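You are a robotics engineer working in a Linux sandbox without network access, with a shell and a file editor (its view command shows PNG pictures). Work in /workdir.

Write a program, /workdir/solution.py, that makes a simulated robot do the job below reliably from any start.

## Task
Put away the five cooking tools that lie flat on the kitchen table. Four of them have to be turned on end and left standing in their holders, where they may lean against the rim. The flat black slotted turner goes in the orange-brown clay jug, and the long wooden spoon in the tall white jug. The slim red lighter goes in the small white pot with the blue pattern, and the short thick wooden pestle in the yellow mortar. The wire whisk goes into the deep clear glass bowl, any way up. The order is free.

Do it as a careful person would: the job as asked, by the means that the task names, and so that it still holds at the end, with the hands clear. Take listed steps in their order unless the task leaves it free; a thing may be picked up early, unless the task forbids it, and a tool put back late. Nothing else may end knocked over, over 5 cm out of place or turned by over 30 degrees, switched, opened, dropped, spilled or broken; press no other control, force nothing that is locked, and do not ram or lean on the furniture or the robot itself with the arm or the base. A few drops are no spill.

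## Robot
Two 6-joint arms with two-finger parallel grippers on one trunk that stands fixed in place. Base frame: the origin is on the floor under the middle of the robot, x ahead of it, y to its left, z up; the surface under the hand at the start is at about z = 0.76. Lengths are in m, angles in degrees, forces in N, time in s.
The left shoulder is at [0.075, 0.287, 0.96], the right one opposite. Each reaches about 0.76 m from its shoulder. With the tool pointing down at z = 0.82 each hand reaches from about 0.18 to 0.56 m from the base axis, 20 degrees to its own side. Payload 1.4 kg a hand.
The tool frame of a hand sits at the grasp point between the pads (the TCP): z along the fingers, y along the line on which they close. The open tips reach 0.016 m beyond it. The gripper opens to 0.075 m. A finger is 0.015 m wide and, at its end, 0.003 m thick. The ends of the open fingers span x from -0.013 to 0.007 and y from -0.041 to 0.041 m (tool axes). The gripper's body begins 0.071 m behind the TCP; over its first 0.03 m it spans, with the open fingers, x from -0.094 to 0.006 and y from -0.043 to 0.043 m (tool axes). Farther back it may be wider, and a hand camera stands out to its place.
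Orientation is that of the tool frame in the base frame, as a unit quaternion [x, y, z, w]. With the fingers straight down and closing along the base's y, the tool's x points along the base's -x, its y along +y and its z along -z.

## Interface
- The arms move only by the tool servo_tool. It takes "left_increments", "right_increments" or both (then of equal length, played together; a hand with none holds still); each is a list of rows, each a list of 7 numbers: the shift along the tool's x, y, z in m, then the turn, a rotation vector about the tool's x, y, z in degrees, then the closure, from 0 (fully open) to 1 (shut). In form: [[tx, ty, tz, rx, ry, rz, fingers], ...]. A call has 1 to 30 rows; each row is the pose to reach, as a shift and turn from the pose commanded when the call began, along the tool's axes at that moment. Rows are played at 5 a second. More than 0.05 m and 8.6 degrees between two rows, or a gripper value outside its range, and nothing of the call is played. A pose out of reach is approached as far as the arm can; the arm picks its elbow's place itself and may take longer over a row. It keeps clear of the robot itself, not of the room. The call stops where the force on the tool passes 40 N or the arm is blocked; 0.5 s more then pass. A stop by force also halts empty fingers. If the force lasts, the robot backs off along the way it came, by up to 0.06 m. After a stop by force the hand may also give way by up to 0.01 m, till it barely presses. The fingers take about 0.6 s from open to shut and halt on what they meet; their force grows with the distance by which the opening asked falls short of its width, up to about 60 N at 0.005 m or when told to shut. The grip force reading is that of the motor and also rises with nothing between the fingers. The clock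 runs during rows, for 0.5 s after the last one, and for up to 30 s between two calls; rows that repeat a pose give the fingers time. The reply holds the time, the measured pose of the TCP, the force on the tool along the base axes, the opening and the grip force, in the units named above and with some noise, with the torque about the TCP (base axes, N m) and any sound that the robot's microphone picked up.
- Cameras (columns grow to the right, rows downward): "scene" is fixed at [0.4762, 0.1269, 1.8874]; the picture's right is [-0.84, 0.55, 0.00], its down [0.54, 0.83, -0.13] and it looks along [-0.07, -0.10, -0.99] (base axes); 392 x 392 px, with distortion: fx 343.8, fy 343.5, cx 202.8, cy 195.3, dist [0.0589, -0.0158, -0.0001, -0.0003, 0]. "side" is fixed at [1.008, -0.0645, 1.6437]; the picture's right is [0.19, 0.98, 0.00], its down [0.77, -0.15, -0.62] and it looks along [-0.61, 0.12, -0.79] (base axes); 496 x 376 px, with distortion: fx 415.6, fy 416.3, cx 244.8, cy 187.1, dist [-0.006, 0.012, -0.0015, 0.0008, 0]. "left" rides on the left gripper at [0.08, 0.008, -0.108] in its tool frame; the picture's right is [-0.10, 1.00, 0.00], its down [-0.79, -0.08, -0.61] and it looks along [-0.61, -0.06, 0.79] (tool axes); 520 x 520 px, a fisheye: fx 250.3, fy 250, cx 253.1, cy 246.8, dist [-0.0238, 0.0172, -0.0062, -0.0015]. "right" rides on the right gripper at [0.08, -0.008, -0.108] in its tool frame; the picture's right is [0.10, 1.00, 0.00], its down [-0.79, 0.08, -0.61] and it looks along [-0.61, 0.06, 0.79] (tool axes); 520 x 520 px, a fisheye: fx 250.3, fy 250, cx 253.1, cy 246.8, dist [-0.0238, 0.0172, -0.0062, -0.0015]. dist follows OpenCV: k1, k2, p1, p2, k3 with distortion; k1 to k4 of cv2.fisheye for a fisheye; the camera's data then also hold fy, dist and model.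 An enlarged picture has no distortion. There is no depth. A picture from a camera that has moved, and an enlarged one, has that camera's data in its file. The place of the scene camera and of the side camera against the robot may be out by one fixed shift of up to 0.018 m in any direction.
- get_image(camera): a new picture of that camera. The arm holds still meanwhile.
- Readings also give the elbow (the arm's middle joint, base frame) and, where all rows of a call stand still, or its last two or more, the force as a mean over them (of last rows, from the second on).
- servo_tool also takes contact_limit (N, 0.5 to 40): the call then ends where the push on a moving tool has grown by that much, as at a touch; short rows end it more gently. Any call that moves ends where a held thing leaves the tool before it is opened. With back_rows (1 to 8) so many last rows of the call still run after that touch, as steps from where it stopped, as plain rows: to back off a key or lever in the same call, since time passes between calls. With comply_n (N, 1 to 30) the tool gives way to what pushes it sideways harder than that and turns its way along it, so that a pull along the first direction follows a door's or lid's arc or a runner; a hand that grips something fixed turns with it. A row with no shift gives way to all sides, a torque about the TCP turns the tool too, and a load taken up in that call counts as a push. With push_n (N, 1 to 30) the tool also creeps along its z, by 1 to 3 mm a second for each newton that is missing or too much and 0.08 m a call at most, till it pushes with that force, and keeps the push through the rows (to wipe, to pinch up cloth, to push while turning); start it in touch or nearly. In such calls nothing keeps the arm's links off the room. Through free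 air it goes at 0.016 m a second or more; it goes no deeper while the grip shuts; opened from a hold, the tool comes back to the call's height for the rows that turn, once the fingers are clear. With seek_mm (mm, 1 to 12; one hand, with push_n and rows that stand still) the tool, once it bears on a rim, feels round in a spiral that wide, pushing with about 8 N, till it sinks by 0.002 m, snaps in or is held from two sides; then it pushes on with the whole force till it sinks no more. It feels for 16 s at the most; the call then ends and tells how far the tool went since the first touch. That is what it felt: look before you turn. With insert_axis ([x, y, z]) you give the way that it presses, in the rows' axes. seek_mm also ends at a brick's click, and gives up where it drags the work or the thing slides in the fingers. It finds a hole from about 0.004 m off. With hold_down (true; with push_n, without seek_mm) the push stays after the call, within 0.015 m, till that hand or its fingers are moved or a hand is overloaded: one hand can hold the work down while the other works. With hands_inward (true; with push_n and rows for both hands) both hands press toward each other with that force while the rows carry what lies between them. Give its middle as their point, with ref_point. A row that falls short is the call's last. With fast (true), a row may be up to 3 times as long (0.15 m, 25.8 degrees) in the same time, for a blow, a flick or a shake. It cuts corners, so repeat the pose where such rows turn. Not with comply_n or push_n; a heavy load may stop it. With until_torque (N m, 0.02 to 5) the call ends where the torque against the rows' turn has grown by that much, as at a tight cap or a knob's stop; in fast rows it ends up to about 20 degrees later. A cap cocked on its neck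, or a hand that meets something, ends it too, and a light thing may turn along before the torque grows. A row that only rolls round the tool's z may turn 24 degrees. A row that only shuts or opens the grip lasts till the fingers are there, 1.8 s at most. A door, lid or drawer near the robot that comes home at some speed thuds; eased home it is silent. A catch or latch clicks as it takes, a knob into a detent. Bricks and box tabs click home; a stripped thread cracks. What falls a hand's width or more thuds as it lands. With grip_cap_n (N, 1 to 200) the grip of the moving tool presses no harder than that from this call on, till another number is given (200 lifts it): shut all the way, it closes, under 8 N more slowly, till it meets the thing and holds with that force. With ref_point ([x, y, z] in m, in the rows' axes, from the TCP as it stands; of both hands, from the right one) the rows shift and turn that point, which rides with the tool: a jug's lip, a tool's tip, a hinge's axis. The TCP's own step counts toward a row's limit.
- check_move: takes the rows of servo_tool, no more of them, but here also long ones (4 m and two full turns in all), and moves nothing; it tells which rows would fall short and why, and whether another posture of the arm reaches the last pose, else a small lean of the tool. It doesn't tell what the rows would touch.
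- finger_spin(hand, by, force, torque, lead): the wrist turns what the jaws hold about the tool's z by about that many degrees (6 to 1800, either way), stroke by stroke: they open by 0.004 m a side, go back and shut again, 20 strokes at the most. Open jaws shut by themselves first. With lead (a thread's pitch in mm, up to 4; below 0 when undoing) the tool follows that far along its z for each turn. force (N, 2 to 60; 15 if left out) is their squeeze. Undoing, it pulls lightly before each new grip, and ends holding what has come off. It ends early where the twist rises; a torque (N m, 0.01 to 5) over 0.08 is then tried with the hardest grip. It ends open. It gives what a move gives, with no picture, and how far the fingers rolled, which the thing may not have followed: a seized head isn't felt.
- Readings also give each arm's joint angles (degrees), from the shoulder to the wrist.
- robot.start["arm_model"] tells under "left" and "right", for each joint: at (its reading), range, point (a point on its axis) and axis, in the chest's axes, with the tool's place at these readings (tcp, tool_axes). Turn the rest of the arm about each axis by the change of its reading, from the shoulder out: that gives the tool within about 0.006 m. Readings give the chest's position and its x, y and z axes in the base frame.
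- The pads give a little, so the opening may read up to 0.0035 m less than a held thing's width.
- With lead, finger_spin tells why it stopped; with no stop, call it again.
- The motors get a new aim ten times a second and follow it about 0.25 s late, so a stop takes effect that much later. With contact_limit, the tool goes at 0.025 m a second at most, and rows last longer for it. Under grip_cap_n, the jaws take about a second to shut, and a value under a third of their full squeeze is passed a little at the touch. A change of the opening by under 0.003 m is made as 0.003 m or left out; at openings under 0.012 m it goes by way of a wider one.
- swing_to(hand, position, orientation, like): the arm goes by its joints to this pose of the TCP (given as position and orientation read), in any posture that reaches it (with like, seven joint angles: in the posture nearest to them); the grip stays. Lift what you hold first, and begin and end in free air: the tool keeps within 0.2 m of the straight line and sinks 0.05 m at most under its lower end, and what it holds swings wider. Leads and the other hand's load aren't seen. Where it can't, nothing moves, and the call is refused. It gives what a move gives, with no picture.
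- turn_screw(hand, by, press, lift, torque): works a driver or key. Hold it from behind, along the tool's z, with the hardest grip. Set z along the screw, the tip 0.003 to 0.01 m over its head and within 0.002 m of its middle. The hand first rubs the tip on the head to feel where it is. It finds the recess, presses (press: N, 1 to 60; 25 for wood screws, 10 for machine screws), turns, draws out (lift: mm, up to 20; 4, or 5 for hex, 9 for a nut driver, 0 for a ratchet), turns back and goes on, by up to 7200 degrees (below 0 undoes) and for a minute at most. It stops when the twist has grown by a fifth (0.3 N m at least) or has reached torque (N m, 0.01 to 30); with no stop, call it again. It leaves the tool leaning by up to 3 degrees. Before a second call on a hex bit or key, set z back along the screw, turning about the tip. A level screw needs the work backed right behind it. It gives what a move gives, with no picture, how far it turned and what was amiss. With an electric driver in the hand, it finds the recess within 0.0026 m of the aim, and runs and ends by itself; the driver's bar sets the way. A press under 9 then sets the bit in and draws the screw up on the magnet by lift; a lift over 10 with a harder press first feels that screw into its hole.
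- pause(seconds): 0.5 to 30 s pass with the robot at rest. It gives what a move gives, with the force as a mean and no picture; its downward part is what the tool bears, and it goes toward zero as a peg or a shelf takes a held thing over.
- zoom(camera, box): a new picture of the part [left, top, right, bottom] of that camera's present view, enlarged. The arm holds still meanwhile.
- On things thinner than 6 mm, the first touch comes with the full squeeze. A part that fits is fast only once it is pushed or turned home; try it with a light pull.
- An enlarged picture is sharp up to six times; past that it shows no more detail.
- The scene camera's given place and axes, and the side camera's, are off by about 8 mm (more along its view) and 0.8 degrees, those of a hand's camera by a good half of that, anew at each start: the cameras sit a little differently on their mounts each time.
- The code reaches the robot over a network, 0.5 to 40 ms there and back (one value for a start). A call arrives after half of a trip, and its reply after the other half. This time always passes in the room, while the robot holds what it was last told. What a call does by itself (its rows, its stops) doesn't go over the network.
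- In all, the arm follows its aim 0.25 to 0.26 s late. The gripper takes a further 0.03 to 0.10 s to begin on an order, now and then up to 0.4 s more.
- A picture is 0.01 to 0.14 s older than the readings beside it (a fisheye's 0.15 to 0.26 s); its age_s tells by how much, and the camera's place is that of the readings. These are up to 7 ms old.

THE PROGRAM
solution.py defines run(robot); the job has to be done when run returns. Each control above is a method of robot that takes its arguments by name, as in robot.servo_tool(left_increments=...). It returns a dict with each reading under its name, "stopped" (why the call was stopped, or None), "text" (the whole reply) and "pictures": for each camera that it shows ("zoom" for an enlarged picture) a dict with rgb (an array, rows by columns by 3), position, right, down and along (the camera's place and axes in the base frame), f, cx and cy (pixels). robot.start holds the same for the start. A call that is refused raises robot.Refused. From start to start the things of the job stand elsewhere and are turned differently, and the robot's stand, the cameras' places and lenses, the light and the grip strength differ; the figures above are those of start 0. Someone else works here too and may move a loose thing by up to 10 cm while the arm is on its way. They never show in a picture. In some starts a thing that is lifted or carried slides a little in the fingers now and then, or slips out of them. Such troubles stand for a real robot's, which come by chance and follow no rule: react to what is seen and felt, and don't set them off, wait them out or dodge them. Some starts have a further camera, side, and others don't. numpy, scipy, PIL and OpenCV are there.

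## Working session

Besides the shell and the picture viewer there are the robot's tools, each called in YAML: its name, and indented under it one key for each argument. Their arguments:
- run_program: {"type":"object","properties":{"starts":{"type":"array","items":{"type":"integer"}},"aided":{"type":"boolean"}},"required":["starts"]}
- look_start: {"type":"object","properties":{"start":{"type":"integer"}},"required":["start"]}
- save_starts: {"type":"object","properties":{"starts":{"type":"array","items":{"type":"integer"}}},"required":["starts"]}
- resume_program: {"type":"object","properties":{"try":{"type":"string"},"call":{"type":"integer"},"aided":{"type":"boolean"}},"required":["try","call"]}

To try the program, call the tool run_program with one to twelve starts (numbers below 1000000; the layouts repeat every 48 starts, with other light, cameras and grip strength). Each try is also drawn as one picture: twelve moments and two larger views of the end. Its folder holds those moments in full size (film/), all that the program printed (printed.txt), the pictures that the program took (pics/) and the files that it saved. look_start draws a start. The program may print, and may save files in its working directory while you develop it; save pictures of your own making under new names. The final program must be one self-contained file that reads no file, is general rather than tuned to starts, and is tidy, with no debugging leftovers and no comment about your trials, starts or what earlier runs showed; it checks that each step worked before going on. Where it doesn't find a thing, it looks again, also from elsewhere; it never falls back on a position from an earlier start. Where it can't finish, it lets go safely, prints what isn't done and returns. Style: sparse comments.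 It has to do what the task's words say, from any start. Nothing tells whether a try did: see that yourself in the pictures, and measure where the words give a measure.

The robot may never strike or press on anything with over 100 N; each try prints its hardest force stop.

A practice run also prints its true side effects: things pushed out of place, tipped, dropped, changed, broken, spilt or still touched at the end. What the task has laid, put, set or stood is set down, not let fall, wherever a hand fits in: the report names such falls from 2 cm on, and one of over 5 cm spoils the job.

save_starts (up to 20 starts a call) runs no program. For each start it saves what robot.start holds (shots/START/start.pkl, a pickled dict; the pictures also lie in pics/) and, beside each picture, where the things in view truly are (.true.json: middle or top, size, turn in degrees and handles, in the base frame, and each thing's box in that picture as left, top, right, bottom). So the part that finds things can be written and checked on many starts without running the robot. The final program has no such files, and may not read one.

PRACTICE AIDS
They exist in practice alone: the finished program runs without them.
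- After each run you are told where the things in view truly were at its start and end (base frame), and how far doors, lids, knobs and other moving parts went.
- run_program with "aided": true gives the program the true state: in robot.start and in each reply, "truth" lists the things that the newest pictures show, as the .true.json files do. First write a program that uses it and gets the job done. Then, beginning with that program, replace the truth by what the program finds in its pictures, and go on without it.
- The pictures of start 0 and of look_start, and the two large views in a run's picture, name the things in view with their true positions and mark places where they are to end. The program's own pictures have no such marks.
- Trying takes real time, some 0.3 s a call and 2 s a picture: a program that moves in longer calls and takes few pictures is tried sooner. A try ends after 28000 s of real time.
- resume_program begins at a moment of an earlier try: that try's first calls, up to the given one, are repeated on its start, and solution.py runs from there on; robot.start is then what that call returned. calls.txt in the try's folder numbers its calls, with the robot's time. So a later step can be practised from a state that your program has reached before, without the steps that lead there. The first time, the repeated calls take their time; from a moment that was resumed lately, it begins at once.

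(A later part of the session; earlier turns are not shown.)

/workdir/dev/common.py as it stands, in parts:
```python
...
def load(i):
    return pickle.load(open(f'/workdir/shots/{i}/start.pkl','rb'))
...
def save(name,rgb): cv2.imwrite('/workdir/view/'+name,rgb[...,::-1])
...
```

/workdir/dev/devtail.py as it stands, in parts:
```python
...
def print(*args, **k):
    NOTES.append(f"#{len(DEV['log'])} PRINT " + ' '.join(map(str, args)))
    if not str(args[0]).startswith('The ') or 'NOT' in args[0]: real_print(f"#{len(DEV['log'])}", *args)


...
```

View /workdir/dev/sheet.png

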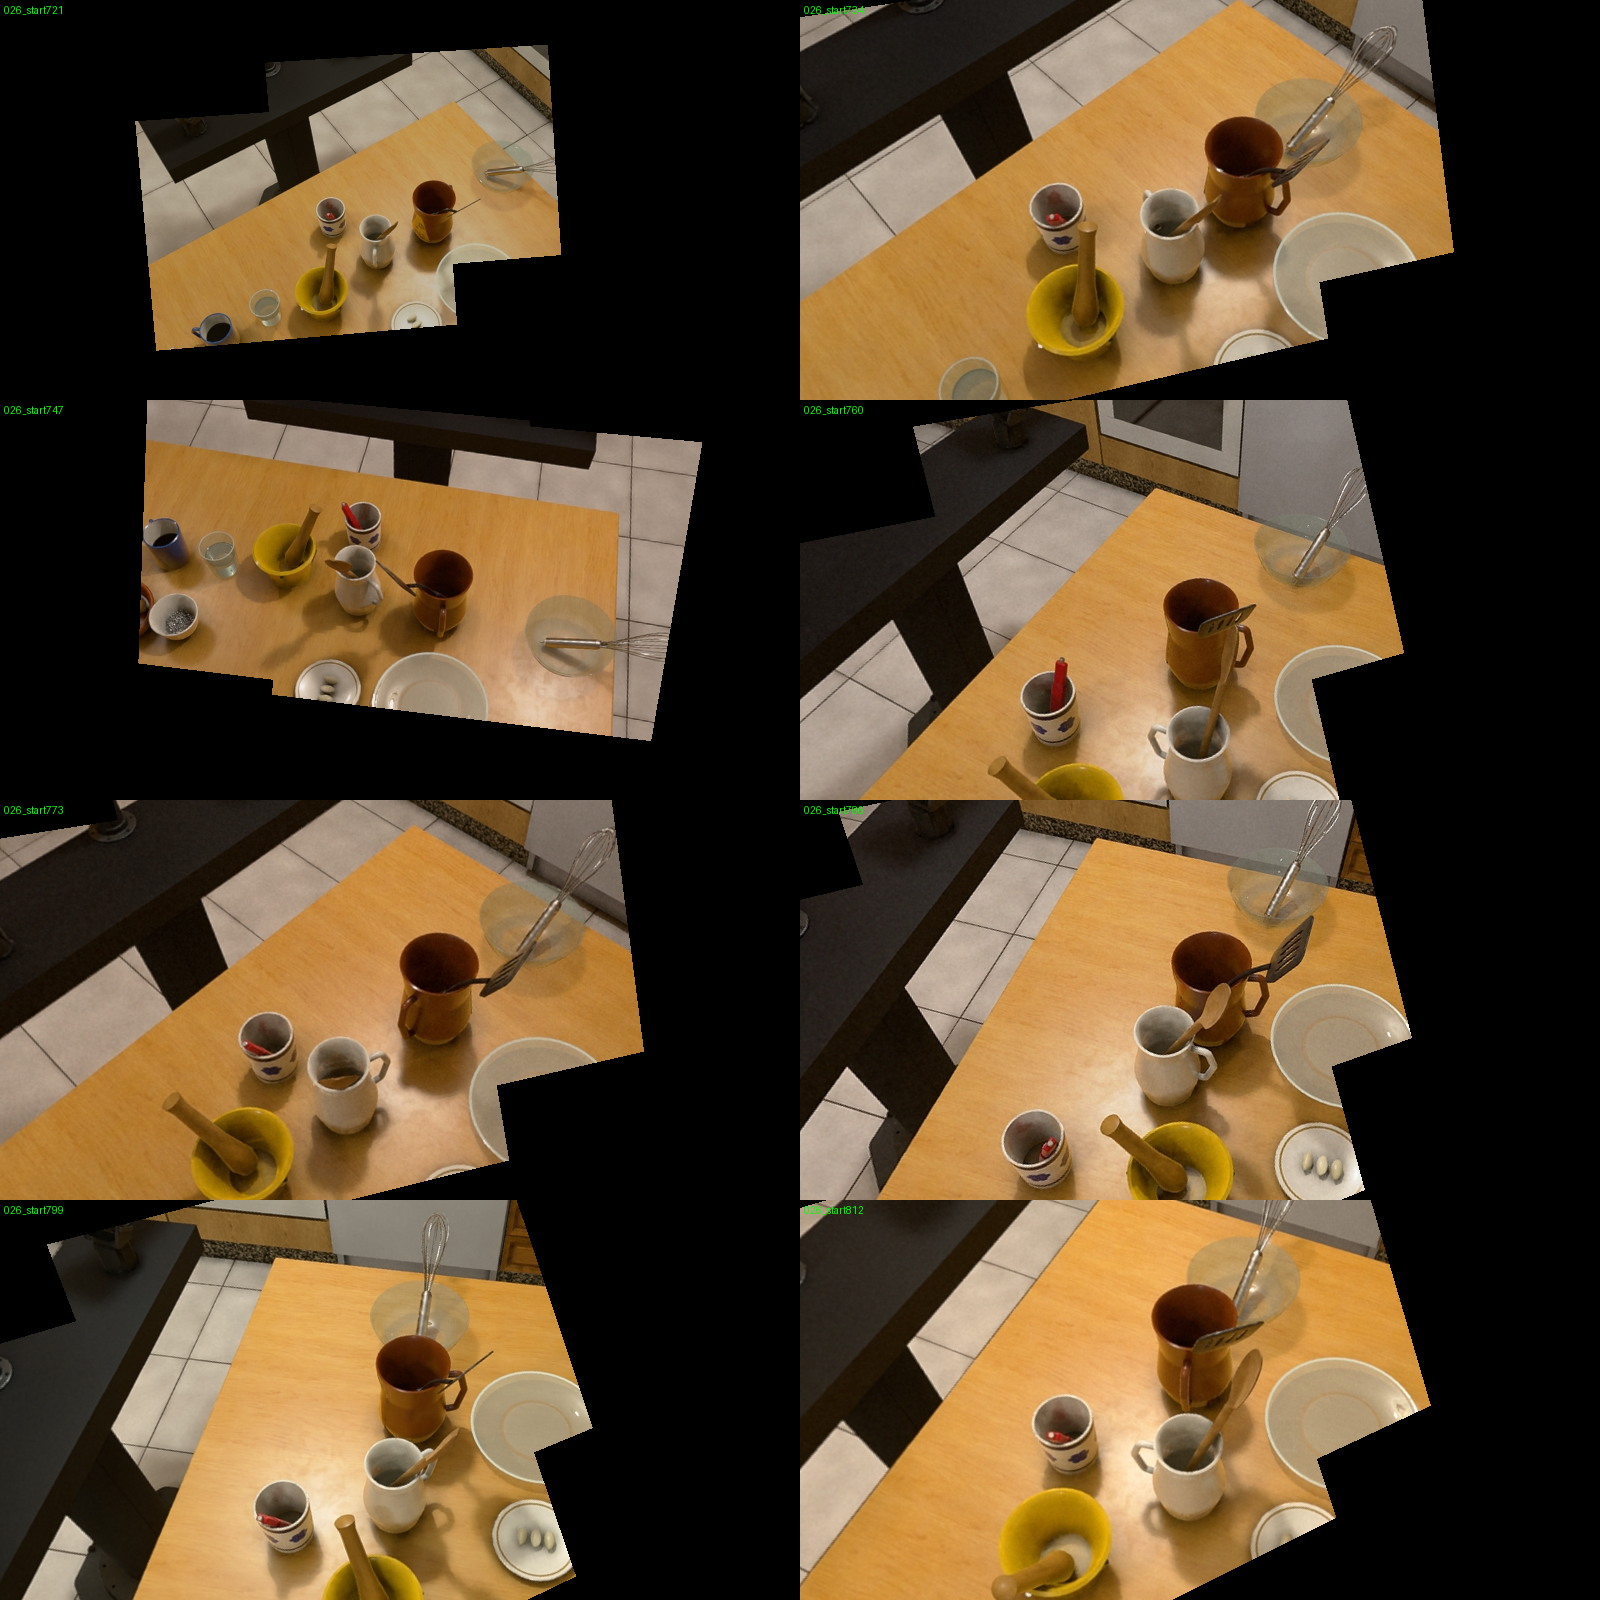

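run_program:
  starts: [6000,6055,6108,6163,6216,6270,6324,6378]

```text
start 6000: the program ran to its end; ended at 472 s after 378 calls; force stops 0; side effects: none; picture: runs/027_start6000/film.png
truly, at the start (base frame, m): pestle middle [0.366, -0.302, 0.783], turned -84.0 degrees; mortar top [0.68, -0.262, 0.774], turned 76.0 degrees; turner middle [0.3, 0.203, 0.77], turned 94.0 degrees; clay jug top [0.597, 0.117, 0.765], turned 176.0 degrees; wooden spoon middle [0.353, -0.18, 0.77], turned -91.0 degrees; milk jug top [0.592, -0.045, 0.765], turned -90.0 degrees; lighter middle [0.495, 0.017, 0.766], turned 0.0 degrees; lighter pot top [0.45, -0.149, 0.765], turned -119.0 degrees; whisk middle [0.438, 0.283, 0.787], turned 94.0 degrees; glass bowl middle [0.588, 0.332, 0.796], turned -178.0 degrees; blue and white pot middle [0.45, -0.149, 0.808], turned -119.0 degrees; clay jug middle [0.596, 0.101, 0.843], turned 176.0 degrees; milk jug middle [0.592, -0.058, 0.835], turned -90.0 degrees
truly, at the end (base frame, m): pestle middle [0.659, -0.304, 0.856], turned 34.0 degrees; mortar top [0.68, -0.262, 0.774], turned 76.0 degrees; turner middle [0.63, 0.085, 0.908], turned -51.0 degrees; wooden spoon middle [0.618, -0.044, 0.904], turned 3.0 degrees; milk jug top [0.592, -0.045, 0.765], turned -90.0 degrees; lighter middle [0.463, -0.164, 0.83], turned 2.0 degrees; lighter pot top [0.45, -0.149, 0.765], turned -119.0 degrees; whisk middle [0.586, 0.406, 0.845], turned 90.0 degrees; glass bowl middle [0.588, 0.332, 0.796], turned -178.0 degrees
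The pestle is in the mortar.
The whisk is in the bowl.
The lighter is in the pot.
The spoon is in the white jug.
The turner is in the clay jug.

start 6055: the program ran to its end; ended at 479 s after 386 calls; force stops 0; side effects: none; picture: runs/027_start6055/film.png
truly, at the start (base frame, m): pestle middle [0.416, -0.252, 0.783], turned -84.0 degrees; mortar top [0.676, -0.202, 0.774], turned -58.0 degrees; turner middle [0.38, 0.23, 0.77], turned -90.0 degrees; clay jug top [0.66, 0.14, 0.765], turned -90.0 degrees; wooden spoon middle [0.403, -0.13, 0.77], turned -91.0 degrees; milk jug top [0.66, -0.007, 0.765], turned -114.0 degrees; lighter middle [0.545, 0.067, 0.766], turned 0.0 degrees; lighter pot top [0.484, -0.127, 0.765], turned 4.0 degrees; whisk middle [0.48, 0.3, 0.787], turned -90.0 degrees; glass bowl middle [0.617, 0.343, 0.796], turned 180.0 degrees; blue and white pot middle [0.484, -0.127, 0.808], turned 4.0 degrees; clay jug middle [0.676, 0.14, 0.843], turned -90.0 degrees; mug middle [0.62, -0.492, 0.806], turned -130.0 degrees; water glass middle [0.64, -0.35, 0.808], turned -90.0 degrees; milk jug middle [0.655, -0.019, 0.835], turned -114.0 degrees
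truly, at the end (base frame, m): pestle middle [0.643, -0.235, 0.855], turned 67.0 degrees; mortar top [0.676, -0.202, 0.774], turned -58.0 degrees; turner middle [0.705, 0.13, 0.908], turned -5.0 degrees; clay jug top [0.66, 0.14, 0.765], turned -90.0 degrees; wooden spoon middle [0.686, -0.005, 0.904], turned 12.0 degrees; milk jug top [0.66, -0.007, 0.765], turned -114.0 degrees; lighter middle [0.482, -0.146, 0.829], turned -8.0 degrees; lighter pot top [0.484, -0.127, 0.765], turned 4.0 degrees; whisk middle [0.664, 0.401, 0.844], turned 48.0 degrees; glass bowl middle [0.617, 0.343, 0.796], turned 180.0 degrees
The pestle is in the mortar.
The whisk is in the bowl.
The lighter is in the pot.
The spoon is in the white jug.
The turner is in the clay jug.

start 6108: the program ran to its end; ended at 492 s after 385 calls; force stops 0; side effects: none; picture: runs/027_start6108/film.png
truly, at the start (base frame, m): pestle middle [0.466, -0.302, 0.783], turned -84.0 degrees; mortar top [0.646, -0.26, 0.774], turned -88.0 degrees; turner middle [0.43, 0.18, 0.77], turned -90.0 degrees; clay jug top [0.71, 0.09, 0.765], turned -90.0 degrees; wooden spoon middle [0.453, -0.18, 0.77], turned -91.0 degrees; milk jug top [0.751, -0.11, 0.765], turned 32.0 degrees; lighter middle [0.595, 0.017, 0.766], turned 0.0 degrees; lighter pot top [0.592, -0.112, 0.765], turned -75.0 degrees; whisk middle [0.54, 0.125, 0.787], turned 91.0 degrees; glass bowl middle [0.7, 0.27, 0.796], turned -90.0 degrees
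truly, at the end (base frame, m): pestle middle [0.623, -0.218, 0.857], turned -171.0 degrees; mortar top [0.646, -0.26, 0.774], turned -88.0 degrees; turner middle [0.755, 0.089, 0.908], turned 0.0 degrees; clay jug top [0.71, 0.09, 0.765], turned -90.0 degrees; wooden spoon middle [0.774, -0.096, 0.903], turned 36.0 degrees; milk jug top [0.751, -0.11, 0.765], turned 32.0 degrees; lighter middle [0.608, -0.12, 0.831], turned 55.0 degrees; lighter pot top [0.592, -0.113, 0.765], turned -73.0 degrees; whisk middle [0.741, 0.34, 0.839], turned 77.0 degrees; glass bowl middle [0.7, 0.27, 0.796], turned -90.0 degrees
The pestle is in the mortar.
The whisk is in the bowl.
The lighter is in the pot.
The spoon is in the white jug.
The turner is in the clay jug.

start 6163: the program ran to its end; ended at 638 s after 472 calls; force stops 0; side effects: none; picture: runs/027_start6163/film.png
truly, at the start (base frame, m): pestle middle [0.366, -0.302, 0.783], turned -84.0 degrees; mortar top [0.55, -0.262, 0.774], turned 178.0 degrees; turner middle [0.343, 0.221, 0.77], turned 95.0 degrees; clay jug top [0.588, 0.054, 0.765], turned -87.0 degrees; wooden spoon middle [0.353, -0.18, 0.77], turned -91.0 degrees; milk jug top [0.624, -0.096, 0.765], turned 22.0 degrees; lighter middle [0.495, 0.017, 0.766], turned 0.0 degrees; lighter pot top [0.48, -0.122, 0.765], turned 171.0 degrees; whisk middle [0.45, 0.3, 0.787], turned -93.0 degrees; glass bowl middle [0.6, 0.27, 0.796], turned -90.0 degrees; blue and white pot middle [0.48, -0.122, 0.808], turned 171.0 degrees; clay jug middle [0.604, 0.055, 0.843], turned -87.0 degrees; mug middle [0.57, -0.542, 0.806], turned -130.0 degrees; water glass middle [0.59, -0.4, 0.808], turned -90.0 degrees; mortar middle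 [0.55, -0.262, 0.804], turned 178.0 degrees; milk jug middle [0.636, -0.091, 0.835], turned 22.0 degrees
truly, at the end (base frame, m): pestle middle [0.526, -0.221, 0.856], turned -162.0 degrees; mortar top [0.55, -0.262, 0.774], turned 178.0 degrees; turner middle [0.62, 0.02, 0.908], turned -43.0 degrees; wooden spoon middle [0.644, -0.113, 0.903], turned -45.0 degrees; lighter middle [0.5, -0.131, 0.83], turned 63.0 degrees; lighter pot top [0.48, -0.122, 0.765], turned 171.0 degrees; whisk middle [0.654, 0.218, 0.846], turned -48.0 degrees; glass bowl middle [0.6, 0.27, 0.796], turned -90.0 degrees
Trying again: the lighter isn't under the fingers
The pestle is in the mortar.
The whisk is in the bowl.
The lighter is in the pot.
The spoon is in the white jug.
The turner is in the clay jug.

start 6216: the program ran to its end; ended at 558 s after 465 calls; force stops 0; side effects: none; picture: runs/027_start6216/film.png
truly, at the start (base frame, m): pestle middle [0.366, -0.352, 0.783], turned -84.0 degrees; mortar top [0.633, -0.295, 0.774], turned 160.0 degrees; turner middle [0.307, 0.152, 0.77], turned -88.0 degrees; clay jug top [0.589, 0.025, 0.765], turned -4.0 degrees; wooden spoon middle [0.353, -0.23, 0.77], turned -91.0 degrees; milk jug top [0.615, -0.139, 0.765], turned 170.0 degrees; lighter middle [0.495, -0.033, 0.766], turned 0.0 degrees; lighter pot top [0.47, -0.17, 0.765], turned 89.0 degrees; whisk middle [0.43, 0.2, 0.787], turned -90.0 degrees; glass bowl middle [0.6, 0.22, 0.796], turned -90.0 degrees; blue and white pot middle [0.47, -0.17, 0.808], turned 89.0 degrees; milk jug middle [0.603, -0.137, 0.835], turned 170.0 degrees; clay jug middle [0.59, 0.041, 0.843], turned -4.0 degrees; mortar middle [0.633, -0.295, 0.804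], turned 160.0 degrees
truly, at the end (base frame, m): pestle middle [0.289, -0.808, 0.775], turned 38.0 degrees; mortar top [0.633, -0.295, 0.774], turned 160.0 degrees; turner middle [0.623, -0.006, 0.908], turned -46.0 degrees; clay jug top [0.589, 0.025, 0.765], turned -4.0 degrees; wooden spoon middle [0.632, -0.16, 0.903], turned -64.0 degrees; milk jug top [0.615, -0.139, 0.765], turned 170.0 degrees; lighter middle [0.477, -0.188, 0.829], turned 5.0 degrees; lighter pot top [0.47, -0.17, 0.765], turned 89.0 degrees; whisk middle [0.654, 0.169, 0.847], turned -44.0 degrees; glass bowl middle [0.6, 0.22, 0.796], turned -90.0 degrees
Trying again: the right arm stopped: stopped in row 10 (right hand): the held thing left the tool; the commanded pose is now the measured one
Trying again: no grip on the pestle is free
Trying again: no grip on the pestle is free
Trying again: no grip on the pestle is free
Trying again: no grip on the pestle is free
Trying again: no grip on the pestle is free
The pestle is NOT seen in the mortar.
The whisk is in the bowl.
The lighter is in the pot.
The spoon is in the white jug.
The turner is in the clay jug.

start 6270: the program ran to its end; ended at 487 s after 381 calls; force stops 0; side effects: none; picture: runs/027_start6270/film.png
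truly, at the start (base frame, m): pestle middle [0.416, -0.302, 0.783], turned -84.0 degrees; mortar top [0.597, -0.235, 0.774], turned -88.0 degrees; turner middle [0.378, 0.155, 0.77], turned -93.0 degrees; clay jug top [0.663, 0.203, 0.765], turned 112.0 degrees; wooden spoon middle [0.403, -0.18, 0.77], turned -91.0 degrees; milk jug top [0.651, -0.044, 0.765], turned -99.0 degrees; lighter middle [0.545, 0.017, 0.766], turned 0.0 degrees; lighter pot top [0.53, -0.09, 0.765], turned -90.0 degrees; whisk middle [0.48, 0.25, 0.787], turned -90.0 degrees; glass bowl middle [0.685, 0.387, 0.796], turned -179.0 degrees; blue and white pot middle [0.53, -0.09, 0.808], turned -90.0 degrees; clay jug middle [0.648, 0.197, 0.843], turned 112.0 degrees; mortar middle [0.597, -0.235, 0.804], turned -88.0 degrees; milk jug middle [0.649, -0.056, 0.835], turned -99.0 degrees
truly, at the end (base frame, m): pestle middle [0.55, -0.241, 0.856], turned -146.0 degrees; mortar top [0.597, -0.235, 0.774], turned -88.0 degrees; turner middle [0.71, 0.205, 0.908], turned -2.0 degrees; clay jug top [0.663, 0.203, 0.765], turned 112.0 degrees; wooden spoon middle [0.669, -0.063, 0.903], turned -43.0 degrees; lighter middle [0.541, -0.105, 0.829], turned 14.0 degrees; lighter pot top [0.53, -0.09, 0.765], turned -91.0 degrees; whisk middle [0.698, 0.461, 0.844], turned 90.0 degrees; glass bowl middle [0.685, 0.387, 0.796], turned -179.0 degrees
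The pestle is in the mortar.
The whisk is in the bowl.
The lighter is in the pot.
The spoon is in the white jug.
The turner is in the clay jug.

start 6324: the program ran to its end; ended at 643 s after 481 calls; force stops 0; side effects: none; picture: runs/027_start6324/film.png
truly, at the start (base frame, m): pestle middle [0.366, -0.302, 0.783], turned -84.0 degrees; mortar top [0.635, -0.244, 0.774], turned -176.0 degrees; turner middle [0.33, 0.18, 0.77], turned -90.0 degrees; clay jug top [0.61, 0.09, 0.765], turned -90.0 degrees; wooden spoon middle [0.353, -0.18, 0.77], turned -91.0 degrees; milk jug top [0.637, -0.075, 0.765], turned 99.0 degrees; lighter middle [0.495, 0.017, 0.766], turned 0.0 degrees; lighter pot top [0.454, -0.139, 0.765], turned -5.0 degrees; whisk middle [0.432, 0.239, 0.787], turned -86.0 degrees; glass bowl middle [0.588, 0.257, 0.796], turned -179.0 degrees; blue and white pot middle [0.454, -0.139, 0.808], turned -5.0 degrees; clay jug middle [0.626, 0.09, 0.843], turned -90.0 degrees; milk jug middle [0.635, -0.063, 0.835], turned 99.0 degrees
truly, at the end (base frame, m): pestle middle [0.592, -0.265, 0.857], turned 45.0 degrees; mortar top [0.635, -0.244, 0.774], turned -176.0 degrees; turner middle [0.645, 0.062, 0.908], turned -44.0 degrees; clay jug top [0.61, 0.09, 0.765], turned -90.0 degrees; wooden spoon middle [0.662, -0.065, 0.903], turned 13.0 degrees; milk jug top [0.637, -0.075, 0.765], turned 99.0 degrees; lighter middle [0.47, -0.147, 0.828], turned 67.0 degrees; lighter pot top [0.454, -0.139, 0.765], turned -5.0 degrees; whisk middle [0.635, 0.315, 0.844], turned 48.0 degrees; glass bowl middle [0.588, 0.257, 0.796], turned -179.0 degrees
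Trying again: the lighter has been moved
Trying again: the left arm stopped: stopped in row 4 (left hand): the held thing left the tool; the commanded pose is now the measured one
The pestle is in the mortar.
The whisk is in the bowl.
The lighter is in the pot.
The spoon is in the white jug.
The turner is in the clay jug.

start 6378: the program ran to its end; ended at 483 s after 378 calls; force stops 0; side effects: none; picture: runs/027_start6378/film.png
truly, at the start (base frame, m): pestle middle [0.416, -0.302, 0.783], turned -84.0 degrees; mortar top [0.722, -0.259, 0.774], turned -83.0 degrees; turner middle [0.386, 0.219, 0.77], turned -85.0 degrees; clay jug top [0.628, 0.063, 0.765], turned -88.0 degrees; wooden spoon middle [0.403, -0.18, 0.77], turned -91.0 degrees; milk jug top [0.67, -0.07, 0.765], turned -90.0 degrees; lighter middle [0.545, 0.017, 0.766], turned 0.0 degrees; lighter pot top [0.497, -0.149, 0.765], turned 87.0 degrees; whisk middle [0.522, 0.259, 0.787], turned 90.0 degrees; glass bowl middle [0.751, 0.378, 0.796], turned -81.0 degrees; blue and white pot middle [0.497, -0.149, 0.808], turned 87.0 degrees; clay jug middle [0.644, 0.063, 0.843], turned -88.0 degrees
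truly, at the end (base frame, m): pestle middle [0.69, -0.293, 0.855], turned 69.0 degrees; mortar top [0.722, -0.259, 0.774], turned -83.0 degrees; turner middle [0.659, 0.029, 0.908], turned -42.0 degrees; wooden spoon middle [0.696, -0.07, 0.904], turned -3.0 degrees; milk jug top [0.67, -0.07, 0.765], turned -90.0 degrees; lighter middle [0.501, -0.169, 0.829], turned 9.0 degrees; lighter pot top [0.497, -0.149, 0.765], turned 87.0 degrees; whisk middle [0.784, 0.45, 0.843], turned 83.0 degrees; glass bowl middle [0.751, 0.378, 0.796], turned -81.0 degrees
The pestle is in the mortar.
The whisk is in the bowl.
The lighter is in the pot.
The spoon is in the white jug.
The turner is in the clay jug.
```

```bash
cd /workdir/runs/027_start6216; sed -n 55,125p calls.txt | cut -c1-100 | awk '{printf "%s | ", $0} END {print ""}'; ls pics | grep png | sed -n 24,70p | tr '\n' ' '
```

```text
55 102.7 s zoom | 56 102.7 s zoom | 57 102.8 s zoom | 58 102.8 s zoom | 59 105.1 s servo_tool | 60 109.2 s servo_tool | 61 110.2 s pause | 62 110.2 s get_image | 63 110.9 s zoom | 64 111.0 s zoom | 65 113.1 s servo_tool | 66 114.2 s servo_tool | 67 115.3 s servo_tool | 68 116.3 s servo_tool | 69 117.6 s servo_tool | 70 118.9 s servo_tool | 71 119.9 s pause | 72 120.0 s get_image | 73 120.5 s zoom | 74 120.5 s zoom | 75 126.1 s servo_tool | 76 127.1 s pause | 77 127.1 s get_image | 78 127.5 s zoom | 79 127.5 s zoom | 80 128.9 s servo_tool | 81 130.0 s servo_tool | 82 131.2 s servo_tool | 83 132.1 s servo_tool | 84 133.0 s servo_tool | 85 133.7 s servo_tool | 86 135.1 s servo_tool | 87 136.4 s servo_tool | 88 138.1 s servo_tool | 89 139.1 s pause | 90 139.1 s get_image | 91 139.5 s zoom | 92 139.5 s zoom | 93 145.6 s servo_tool | 94 145.6 s zoom | 95 145.7 s zoom | 96 145.7 s zoom | 97 145.8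 s zoom | 98 145.8 s zoom | 99 145.8 s zoom | 100 145.9 s zoom | 101 145.9 s zoom | 102 147.2 s servo_tool | 103 150.4 s servo_tool | 104 151.4 s pause | 105 151.4 s get_image | 106 154.0 s servo_tool | 107 155.0 s pause | 108 155.0 s get_image | 109 157.9 s servo_tool | 110 158.9 s pause | 111 158.9 s get_image | 112 163.5 s servo_tool | 113 164.8 s servo_tool | 114 167.9 s servo_tool | 115 168.9 s pause | 116 169.0 s get_image | 117 171.6 s servo_tool | 118 172.7 s pause | 119 172.7 s get_image | 120 175.4 s servo_tool | 121 176.4 s pause | 122 176.5 s get_image | 123 180.8 s servo_tool | 124 187.9 s servo_tool | 125 191.4 s servo_tool | 
059_right.png 062_zoom.png 064_zoom.png 065_zoom.png 066_zoom.png 067_zoom.png 068_zoom.png 069_zoom.png 070_zoom.png 075_right.png 076_zoom.png 077_zoom.png 086_right.png 087_zoom.png 088_zoom.png 092_right.png 093_zoom.png 094_zoom.png 106_right.png 107_zoom.png 108_zoom.png 111_zoom.png 112_zoom.png 113_zoom.png 114_zoom.png 115_zoom.png 116_zoom.png 117_zoom.png 118_zoom.png 122_left.png 126_left.png 129_left.png 135_right.png 139_right.png 142_right.png 148_right.png 149_zoom.png 150_zoom.png 159_right.png 160_zoom.png 161_zoom.png 168_zoom.png 169_zoom.png 170_zoom.png 171_zoom.png 172_zoom.png 173_zoom.png 
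```

View /workdir/runs/027_start6216/film.png

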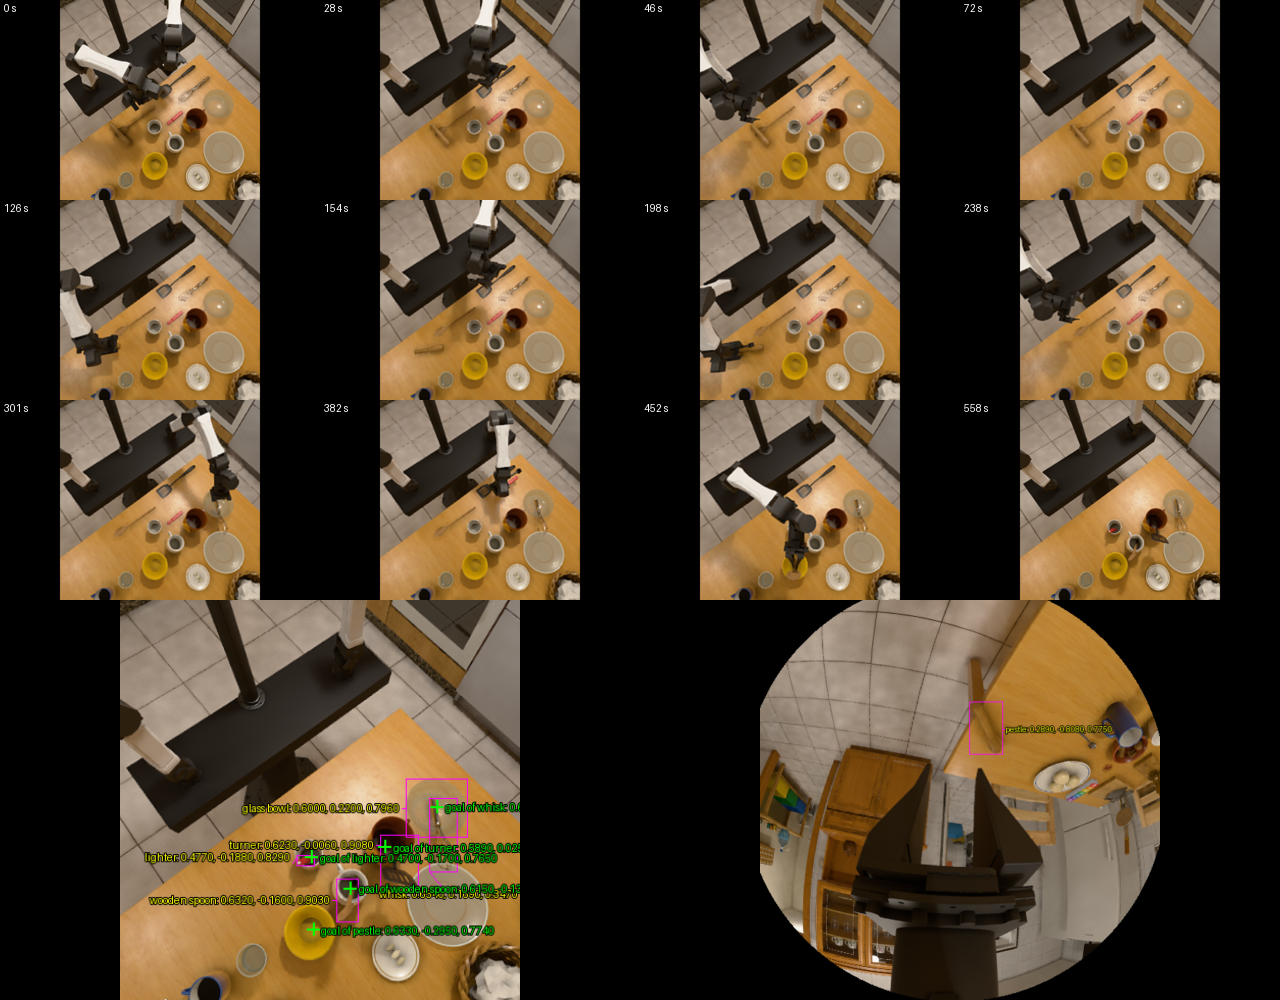

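```bash
cd /workdir/runs/027_start6216; sed -n 124,150p calls.txt | cut -c1-100 | awk '{printf "%s | ", $0} END {print ""}'; python3 - <<'E'
from PIL import Image,ImageDraw
import json
fs='086_right 092_right 106_right 107_zoom 148_right 149_zoom 150_zoom 159_right 160_zoom 161_zoom 168_zoom 174_zoom'.split()
S=Image.new('RGB',(1600,1200))
for k,f in enumerate(fs):
    im=Image.open(f'pics/{f}.png').convert('RGB').resize((400,400)); ImageDraw.Draw(im).text((4,4),f,fill=(0,255,0)); S.paste(im,(400*(k%4),400*(k//4)))
    if 'right' in f: print(f,json.load(open(f'pics/{f}.json'))['position'],json.load(open(f'pics/{f}.json'))['along'])
S.save('/workdir/dev/s2.png')
E
```

```text
124 187.9 s servo_tool | 125 191.4 s servo_tool | 126 192.4 s pause | 127 192.4 s get_image | 128 192.6 s zoom | 129 192.7 s zoom | 130 194.9 s servo_tool | 131 196.1 s servo_tool | 132 197.2 s servo_tool | 133 198.1 s servo_tool | 134 199.4 s servo_tool | 135 200.8 s servo_tool | 136 201.8 s pause | 137 201.8 s get_image | 138 201.9 s zoom | 139 202.0 s zoom | 140 205.8 s servo_tool | 141 207.2 s servo_tool | 142 208.5 s servo_tool | 143 210.6 s servo_tool | 144 213.1 s servo_tool | 145 213.2 s zoom | 146 213.2 s zoom | 147 213.2 s zoom | 148 213.3 s zoom | 149 213.3 s zoom | 150 213.3 s zoom | 
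086_right [0.2791, -0.3791, 0.9027] [0.8522, 0.1995, -0.4837]
092_right [0.3462, -0.5304, 0.9215] [0.4704, 0.7582, -0.4516]
106_right [0.3482, -0.5308, 0.8939] [0.4459, 0.767, -0.4615]
148_right [0.3979, -0.4099, 0.9594] [-0.2046, -0.5738, -0.7931]
159_right [0.3977, -0.4145, 0.941] [-0.219, -0.56, -0.799]
```

View /workdir/dev/s2.png

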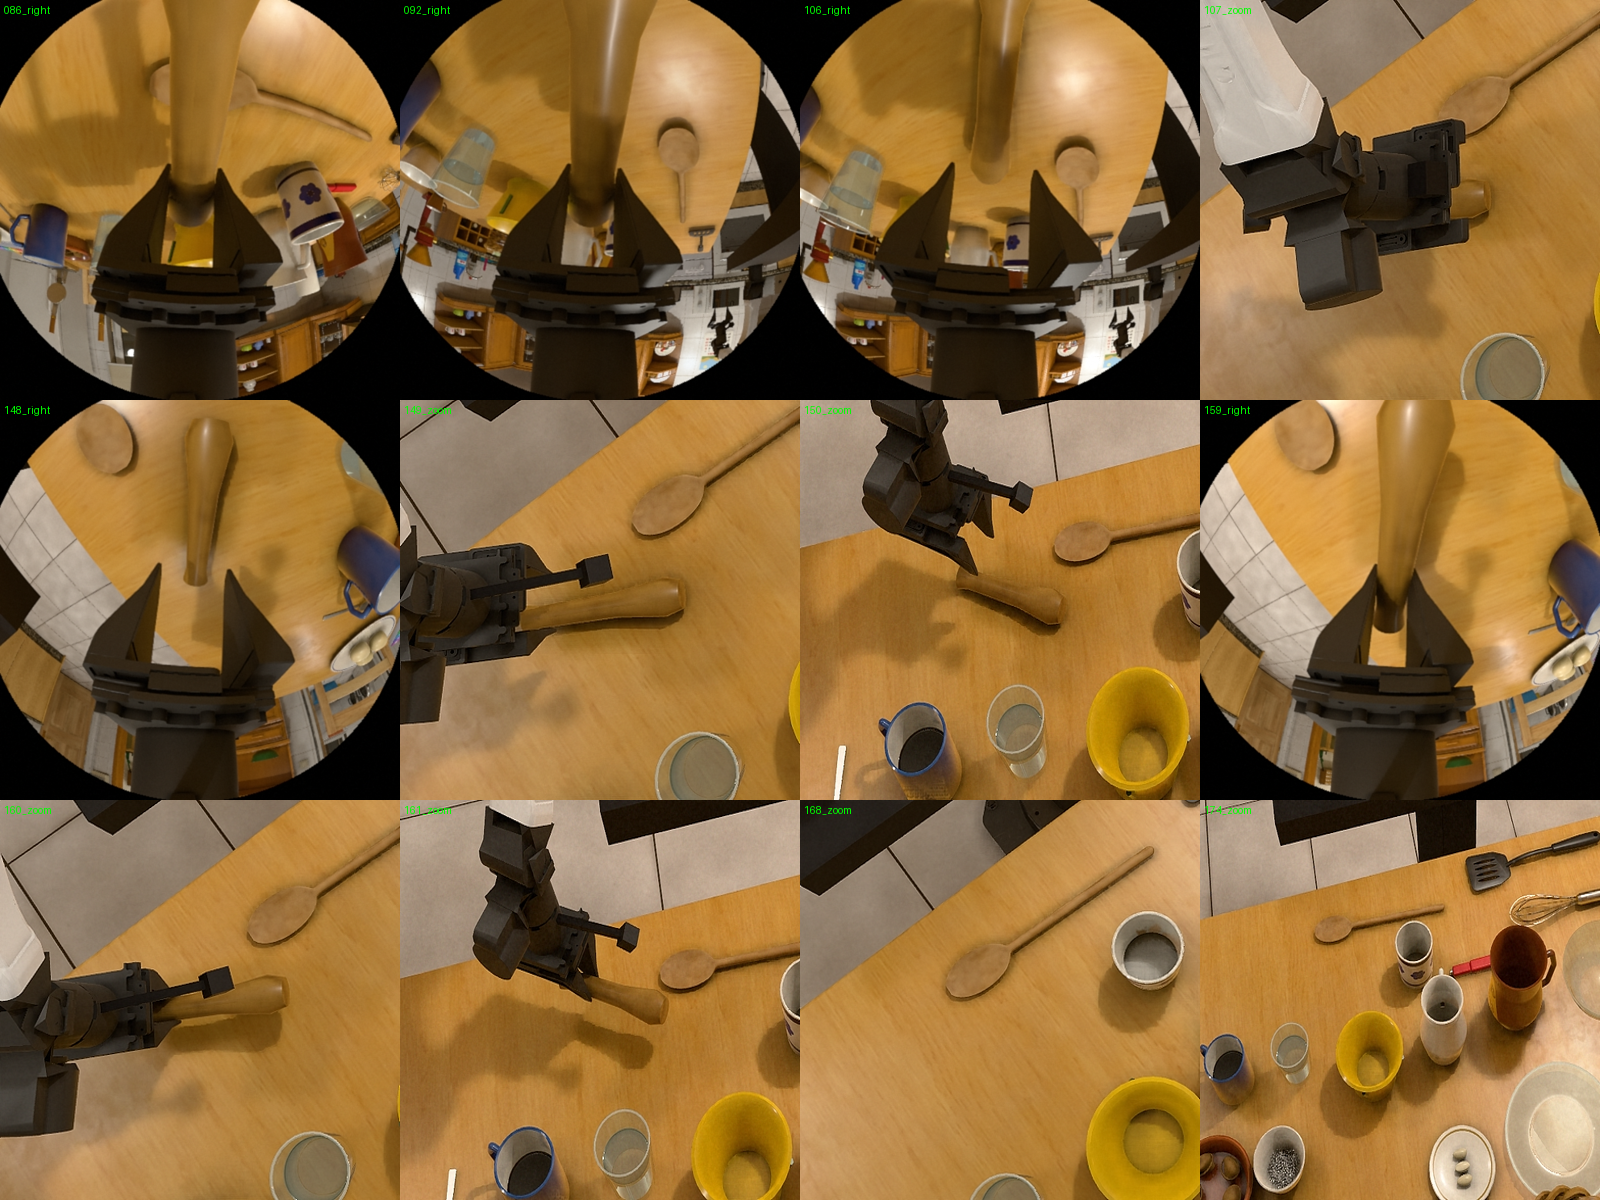

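```bash
cd /workdir/dev; cat slips.py | head -30; python3 slips.py 01 02 2>&1 | tail -40 | cut -c1-200
```

```text
from common import *
import sys
np.set_printoptions(precision=2,suppress=True,linewidth=200)
for d in sorted(sum([glob.glob('/workdir/runs/'+a+'*') for a in sys.argv[1:]],[])):
    run=d.split('/')[-1]
    try: st,log=runlog(run)
    except Exception: continue
    N=open(d+'/notes.txt').read().splitlines() if glob.glob(d+'/notes.txt') else []
    for k,(n,t,kw,o) in enumerate(log):
        if o.get('stopped') and 'left the tool' in o['stopped']:
            h=[x[:-11] for x in kw if x.endswith('increments')][0]
            j=max(j for j in range(k) if log[j][0]=='servo_tool' and log[j][2].get(h+'_increments',[[0]*7])[-1][6]==1 and log[j-1][2].get(h+'_increments',[[0]*7])[-1][6]<1 and log[j-1][0]=='servo_tool')
            prev=[l for l in N if int(l.split()[0][1:])<=k and ' plan ' in l]
            R=Rot.from_quat(o[h+'_orientation']).as_matrix()
            moving=sum(len(log[i][2].get(h+'_increments',[])) for i in range(j+1,k))
            print(run[9:],k+1,prev[-1].split()[3] if prev else '','calls since grip',k-j,'rows before',moving,o['stopped'][11:17],'of',len(kw[h+'_increments']),'t since',round(o['time_s']-log[j][3]['time_s'],1),'from',np.array(log[j][3][h+'_position']),'at',np.array(o[h+'_position']),'z',R[2,2].round(2))
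24 366 turner calls since grip 1 rows before 0 row 4  of 4 t since 1.3 from [0.31 0.12 0.78] at [0.3  0.12 0.83] z -1.0
344 121 whisk calls since grip 1 rows before 0 row 4  of 4 t since 1.9 from [0.47 0.07 0.78] at [0.47 0.08 0.83] z -0.95
40 283 spoon calls since grip 1 rows before 0 row 4  of 4 t since 1.5 from [ 0.45 -0.27  0.78] at [ 0.45 -0.27  0.82] z -1.0
42 70 pestle calls since grip 1 rows before 0 row 4  of 4 t since 1.5 from [ 0.36 -0.31  0.79] at [ 0.36 -0.31  0.84] z -0.86
42 416 turner calls since grip 6 rows before 4 row 9  of 26 t since 7.0 from [0.39 0.19 0.78] at [0.49 0.17 0.95] z -0.81
406 249 turner calls since grip 5 rows before 4 row 10 of 30 t since 7.0 from [0.37 0.2  0.78] at [0.4  0.14 0.92] z -0.91
447 148 whisk calls since grip 6 rows before 4 row 8  of 15 t since 6.0 from [0.41 0.13 0.78] at [0.49 0.18 0.97] z -0.92
447 196 whisk calls since grip 1 rows before 0 row 4  of 4 t since 1.3 from [0.51 0.13 0.79] at [0.5  0.14 0.83] z -0.83
509 288 spoon calls since grip 1 rows before 0 row 4  of 4 t since 1.7 from [ 0.35 -0.22  0.78] at [ 0.35 -0.22  0.83] z -0.98
511 122 whisk calls since grip 1 rows before 0 row 4  of 4 t since 1.6 from [0.49 0.24 0.78] at [0.49 0.24 0.83] z -0.97
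526 144 whisk calls since grip 1 rows before 0 row 4  of 4 t since 1.6 from [0.5  0.35 0.79] at [0.49 0.35 0.83] z -0.97
556 203 lighter calls since grip 6 rows before 4 row 5  of 30 t since 6.3 from [0.59 0.06 0.79] at [0.59 0.09 0.88] z -0.92
556 257 lighter calls since grip 7 rows before 34 row 13 of 13 t since 14.4 from [0.61 0.08 0.79] at [0.48 0.2  0.85] z -0.96
573 303 turner calls since grip 6 rows before 4 row 15 of 29 t since 7.6 from [0.35 0.12 0.78] at [0.47 0.13 1.08] z -0.65
583 145 whisk calls since grip 1 rows before 0 row 4  of 4 t since 1.4 from [0.48 0.34 0.79] at [0.47 0.34 0.84] z -0.94
586 241 lighter calls since grip 1 rows before 0 row 4  of 4 t since 1.6 from [0.49 0.19 0.78] at [0.49 0.19 0.82] z -1.0
618 198 lighter calls since grip 1 rows before 0 row 4  of 4 t since 1.8 from [ 0.55 -0.02  0.77] at [ 0.55 -0.02  0.81] z -0.87
618 298 lighter calls since grip 6 rows before 4 row 1  of 30 t since 4.5 from [0.48 0.36 0.78] at [0.48 0.36 0.83] z -0.99
```

```bash
cd /workdir/dev; cat ev.py | head -50; cat rp.py | head -40; sed -n 1,75p src/g_job.py | grep -n -E "note|snapshot"
```

```text
from dv import *
import pickle
def note(*a): pass
import dv; dv.note=note
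def events(run,prefix=''):
    return [e for e in pickle.load(open(f'/workdir/runs/{run}/log.pkl','rb'))[2] if e['tag'].startswith(prefix)]
def mk(n,M): return (Tool if n in TOOLS else Vessel)(n,M.copy())
def build(e,only=None):
    V=[]
    for d in e['views'][:only]:
        v=View(d['picture'],(lambda M: lambda view: M@step(view.error.x))(d['M']),[],spread(0,0),d['screens'],[mk(*l) for l in d['loads']])
        v.valid=packed(np.unpackbits(d["valid"])[:v.valid.size].reshape(v.valid.shape)); v.hand=d['arm']; V.append(v)
    tb=Table.__new__(Table); tb.__dict__.update(e['table'])
    if tb.room.dtype!=np.int16: tb.room=packed(tb.room)
    return V,[mk(n,M) for n,M in e['known'].items()],tb
def picture(v,things,extra=(),size=520,tag='',gamma=1):
    k=size/v.log.shape[0]; im=cv2.resize(rgb(v),None,fx=k,fy=k,interpolation=cv2.INTER_CUBIC)
    im=(255*(im/255.)**gamma).astype(np.uint8)
    for t in list(things)+list(extra):
        draw(v,Sight(v,t,things).points,im,k,(0,255,0) if t in things else [(0,255,255),(255,0,255),(255,255,0)][list(extra).index(t)%3])
    im=im[:,max(0,(im.shape[1]-size)//2):][:,:size].copy(); cv2.putText(im,tag,(5,18),0,0.55,(255,255,255),2)
    return im
if __name__=='__main__':
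    import sys
    E=events(sys.argv[1]); ims=[]
    for a in sys.argv[2:]:
        k,_,sel=a.partition(':'); e=[e for e in E if e['k']==int(k)][-1]; V,T,tb=build(e)
        ims+=[picture(v,T,v.loads,tag=f"{k} {e['tag']}") for j,v in enumerate(V) if not sel or '%x'%j in sel]
    save('c.png',grid(ims,min(len(ims),3 if len(ims) in(5,6,9) else 4 if len(ims)>4 else 2 if len(ims)==4 else 3)))
exec(open('/workdir/dev/dv.py').read())
exec(open('/workdir/dev/devtail.py').read().split('plain_run = run')[0])
import os
class Done(Exception): pass
class Play:
    """returns the logged replies in order"""
    class Refused(Exception): pass
    def __init__(s,run,stop=10**9): s.start,s.log=runlog(run); s.k=0; s.stop=stop
    def __getattr__(s,name):
        def call(**k):
            if s.k>=min(len(s.log),s.stop): raise Done()
            n,t,kw,o=s.log[s.k]
            assert n==name,(s.k,n,name)
            s.k+=1; return o
        return call
def restore(run):
    DEV['out']='/tmp/'+run
    st=pickle.load(open(DEV['out']+'/state.pkl','rb')); P=Play(run); job=Job(Recorder(P))
    job.known={n:(Tool if n in TOOLS else Vessel)(n,M) for n,M in st['known'].items()}; job.cups=[Vessel('cup',M) for M in st['cups']]
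    for k,x in st['fixed'].items(): job.rig.fixed[k][1].x=x
    for a,x in zip(job.rig.arms,st['arms']): a.offsets.x,a.shift.x,a.seat.x,a.mount=x
    job.table=Table.__new__(Table); job.table.__dict__.update(st['table']); job.scores=st['scores']
    seek(job,P,st['k']); return job,P
def seek(job,P,k):
    """the next call is number k+1"""
    P.k=k; DEV['log']=P.log[:k]
    for n,t,kw,o in P.log[:k]:
        if 'left_position' in o: job.rig.reply=o
        job.rig.robot.see(o)
def survey_views(job,P):
    F=[];H=[]; k0=P.k
    for k,(n,t,kw,o) in enumerate(P.log[:k0]):
        if n=='zoom': seek(job,P,k); F.append(job.rig.zoom(kw['camera'],np.array([.5,0,.8]),.5))
        if n=='pause' and P.log[k+1][0]=='get_image': seek(job,P,k); H.append(job.rig.hand_view(job.rig.arms[P.log[k+1][2]['camera']=='right']))
    seek(job,P,k0); return F,H
53:            note("standing", score, tool)
55:        note("search", name, [s for s, _ in found], [t for _, t in found[:1]])
```

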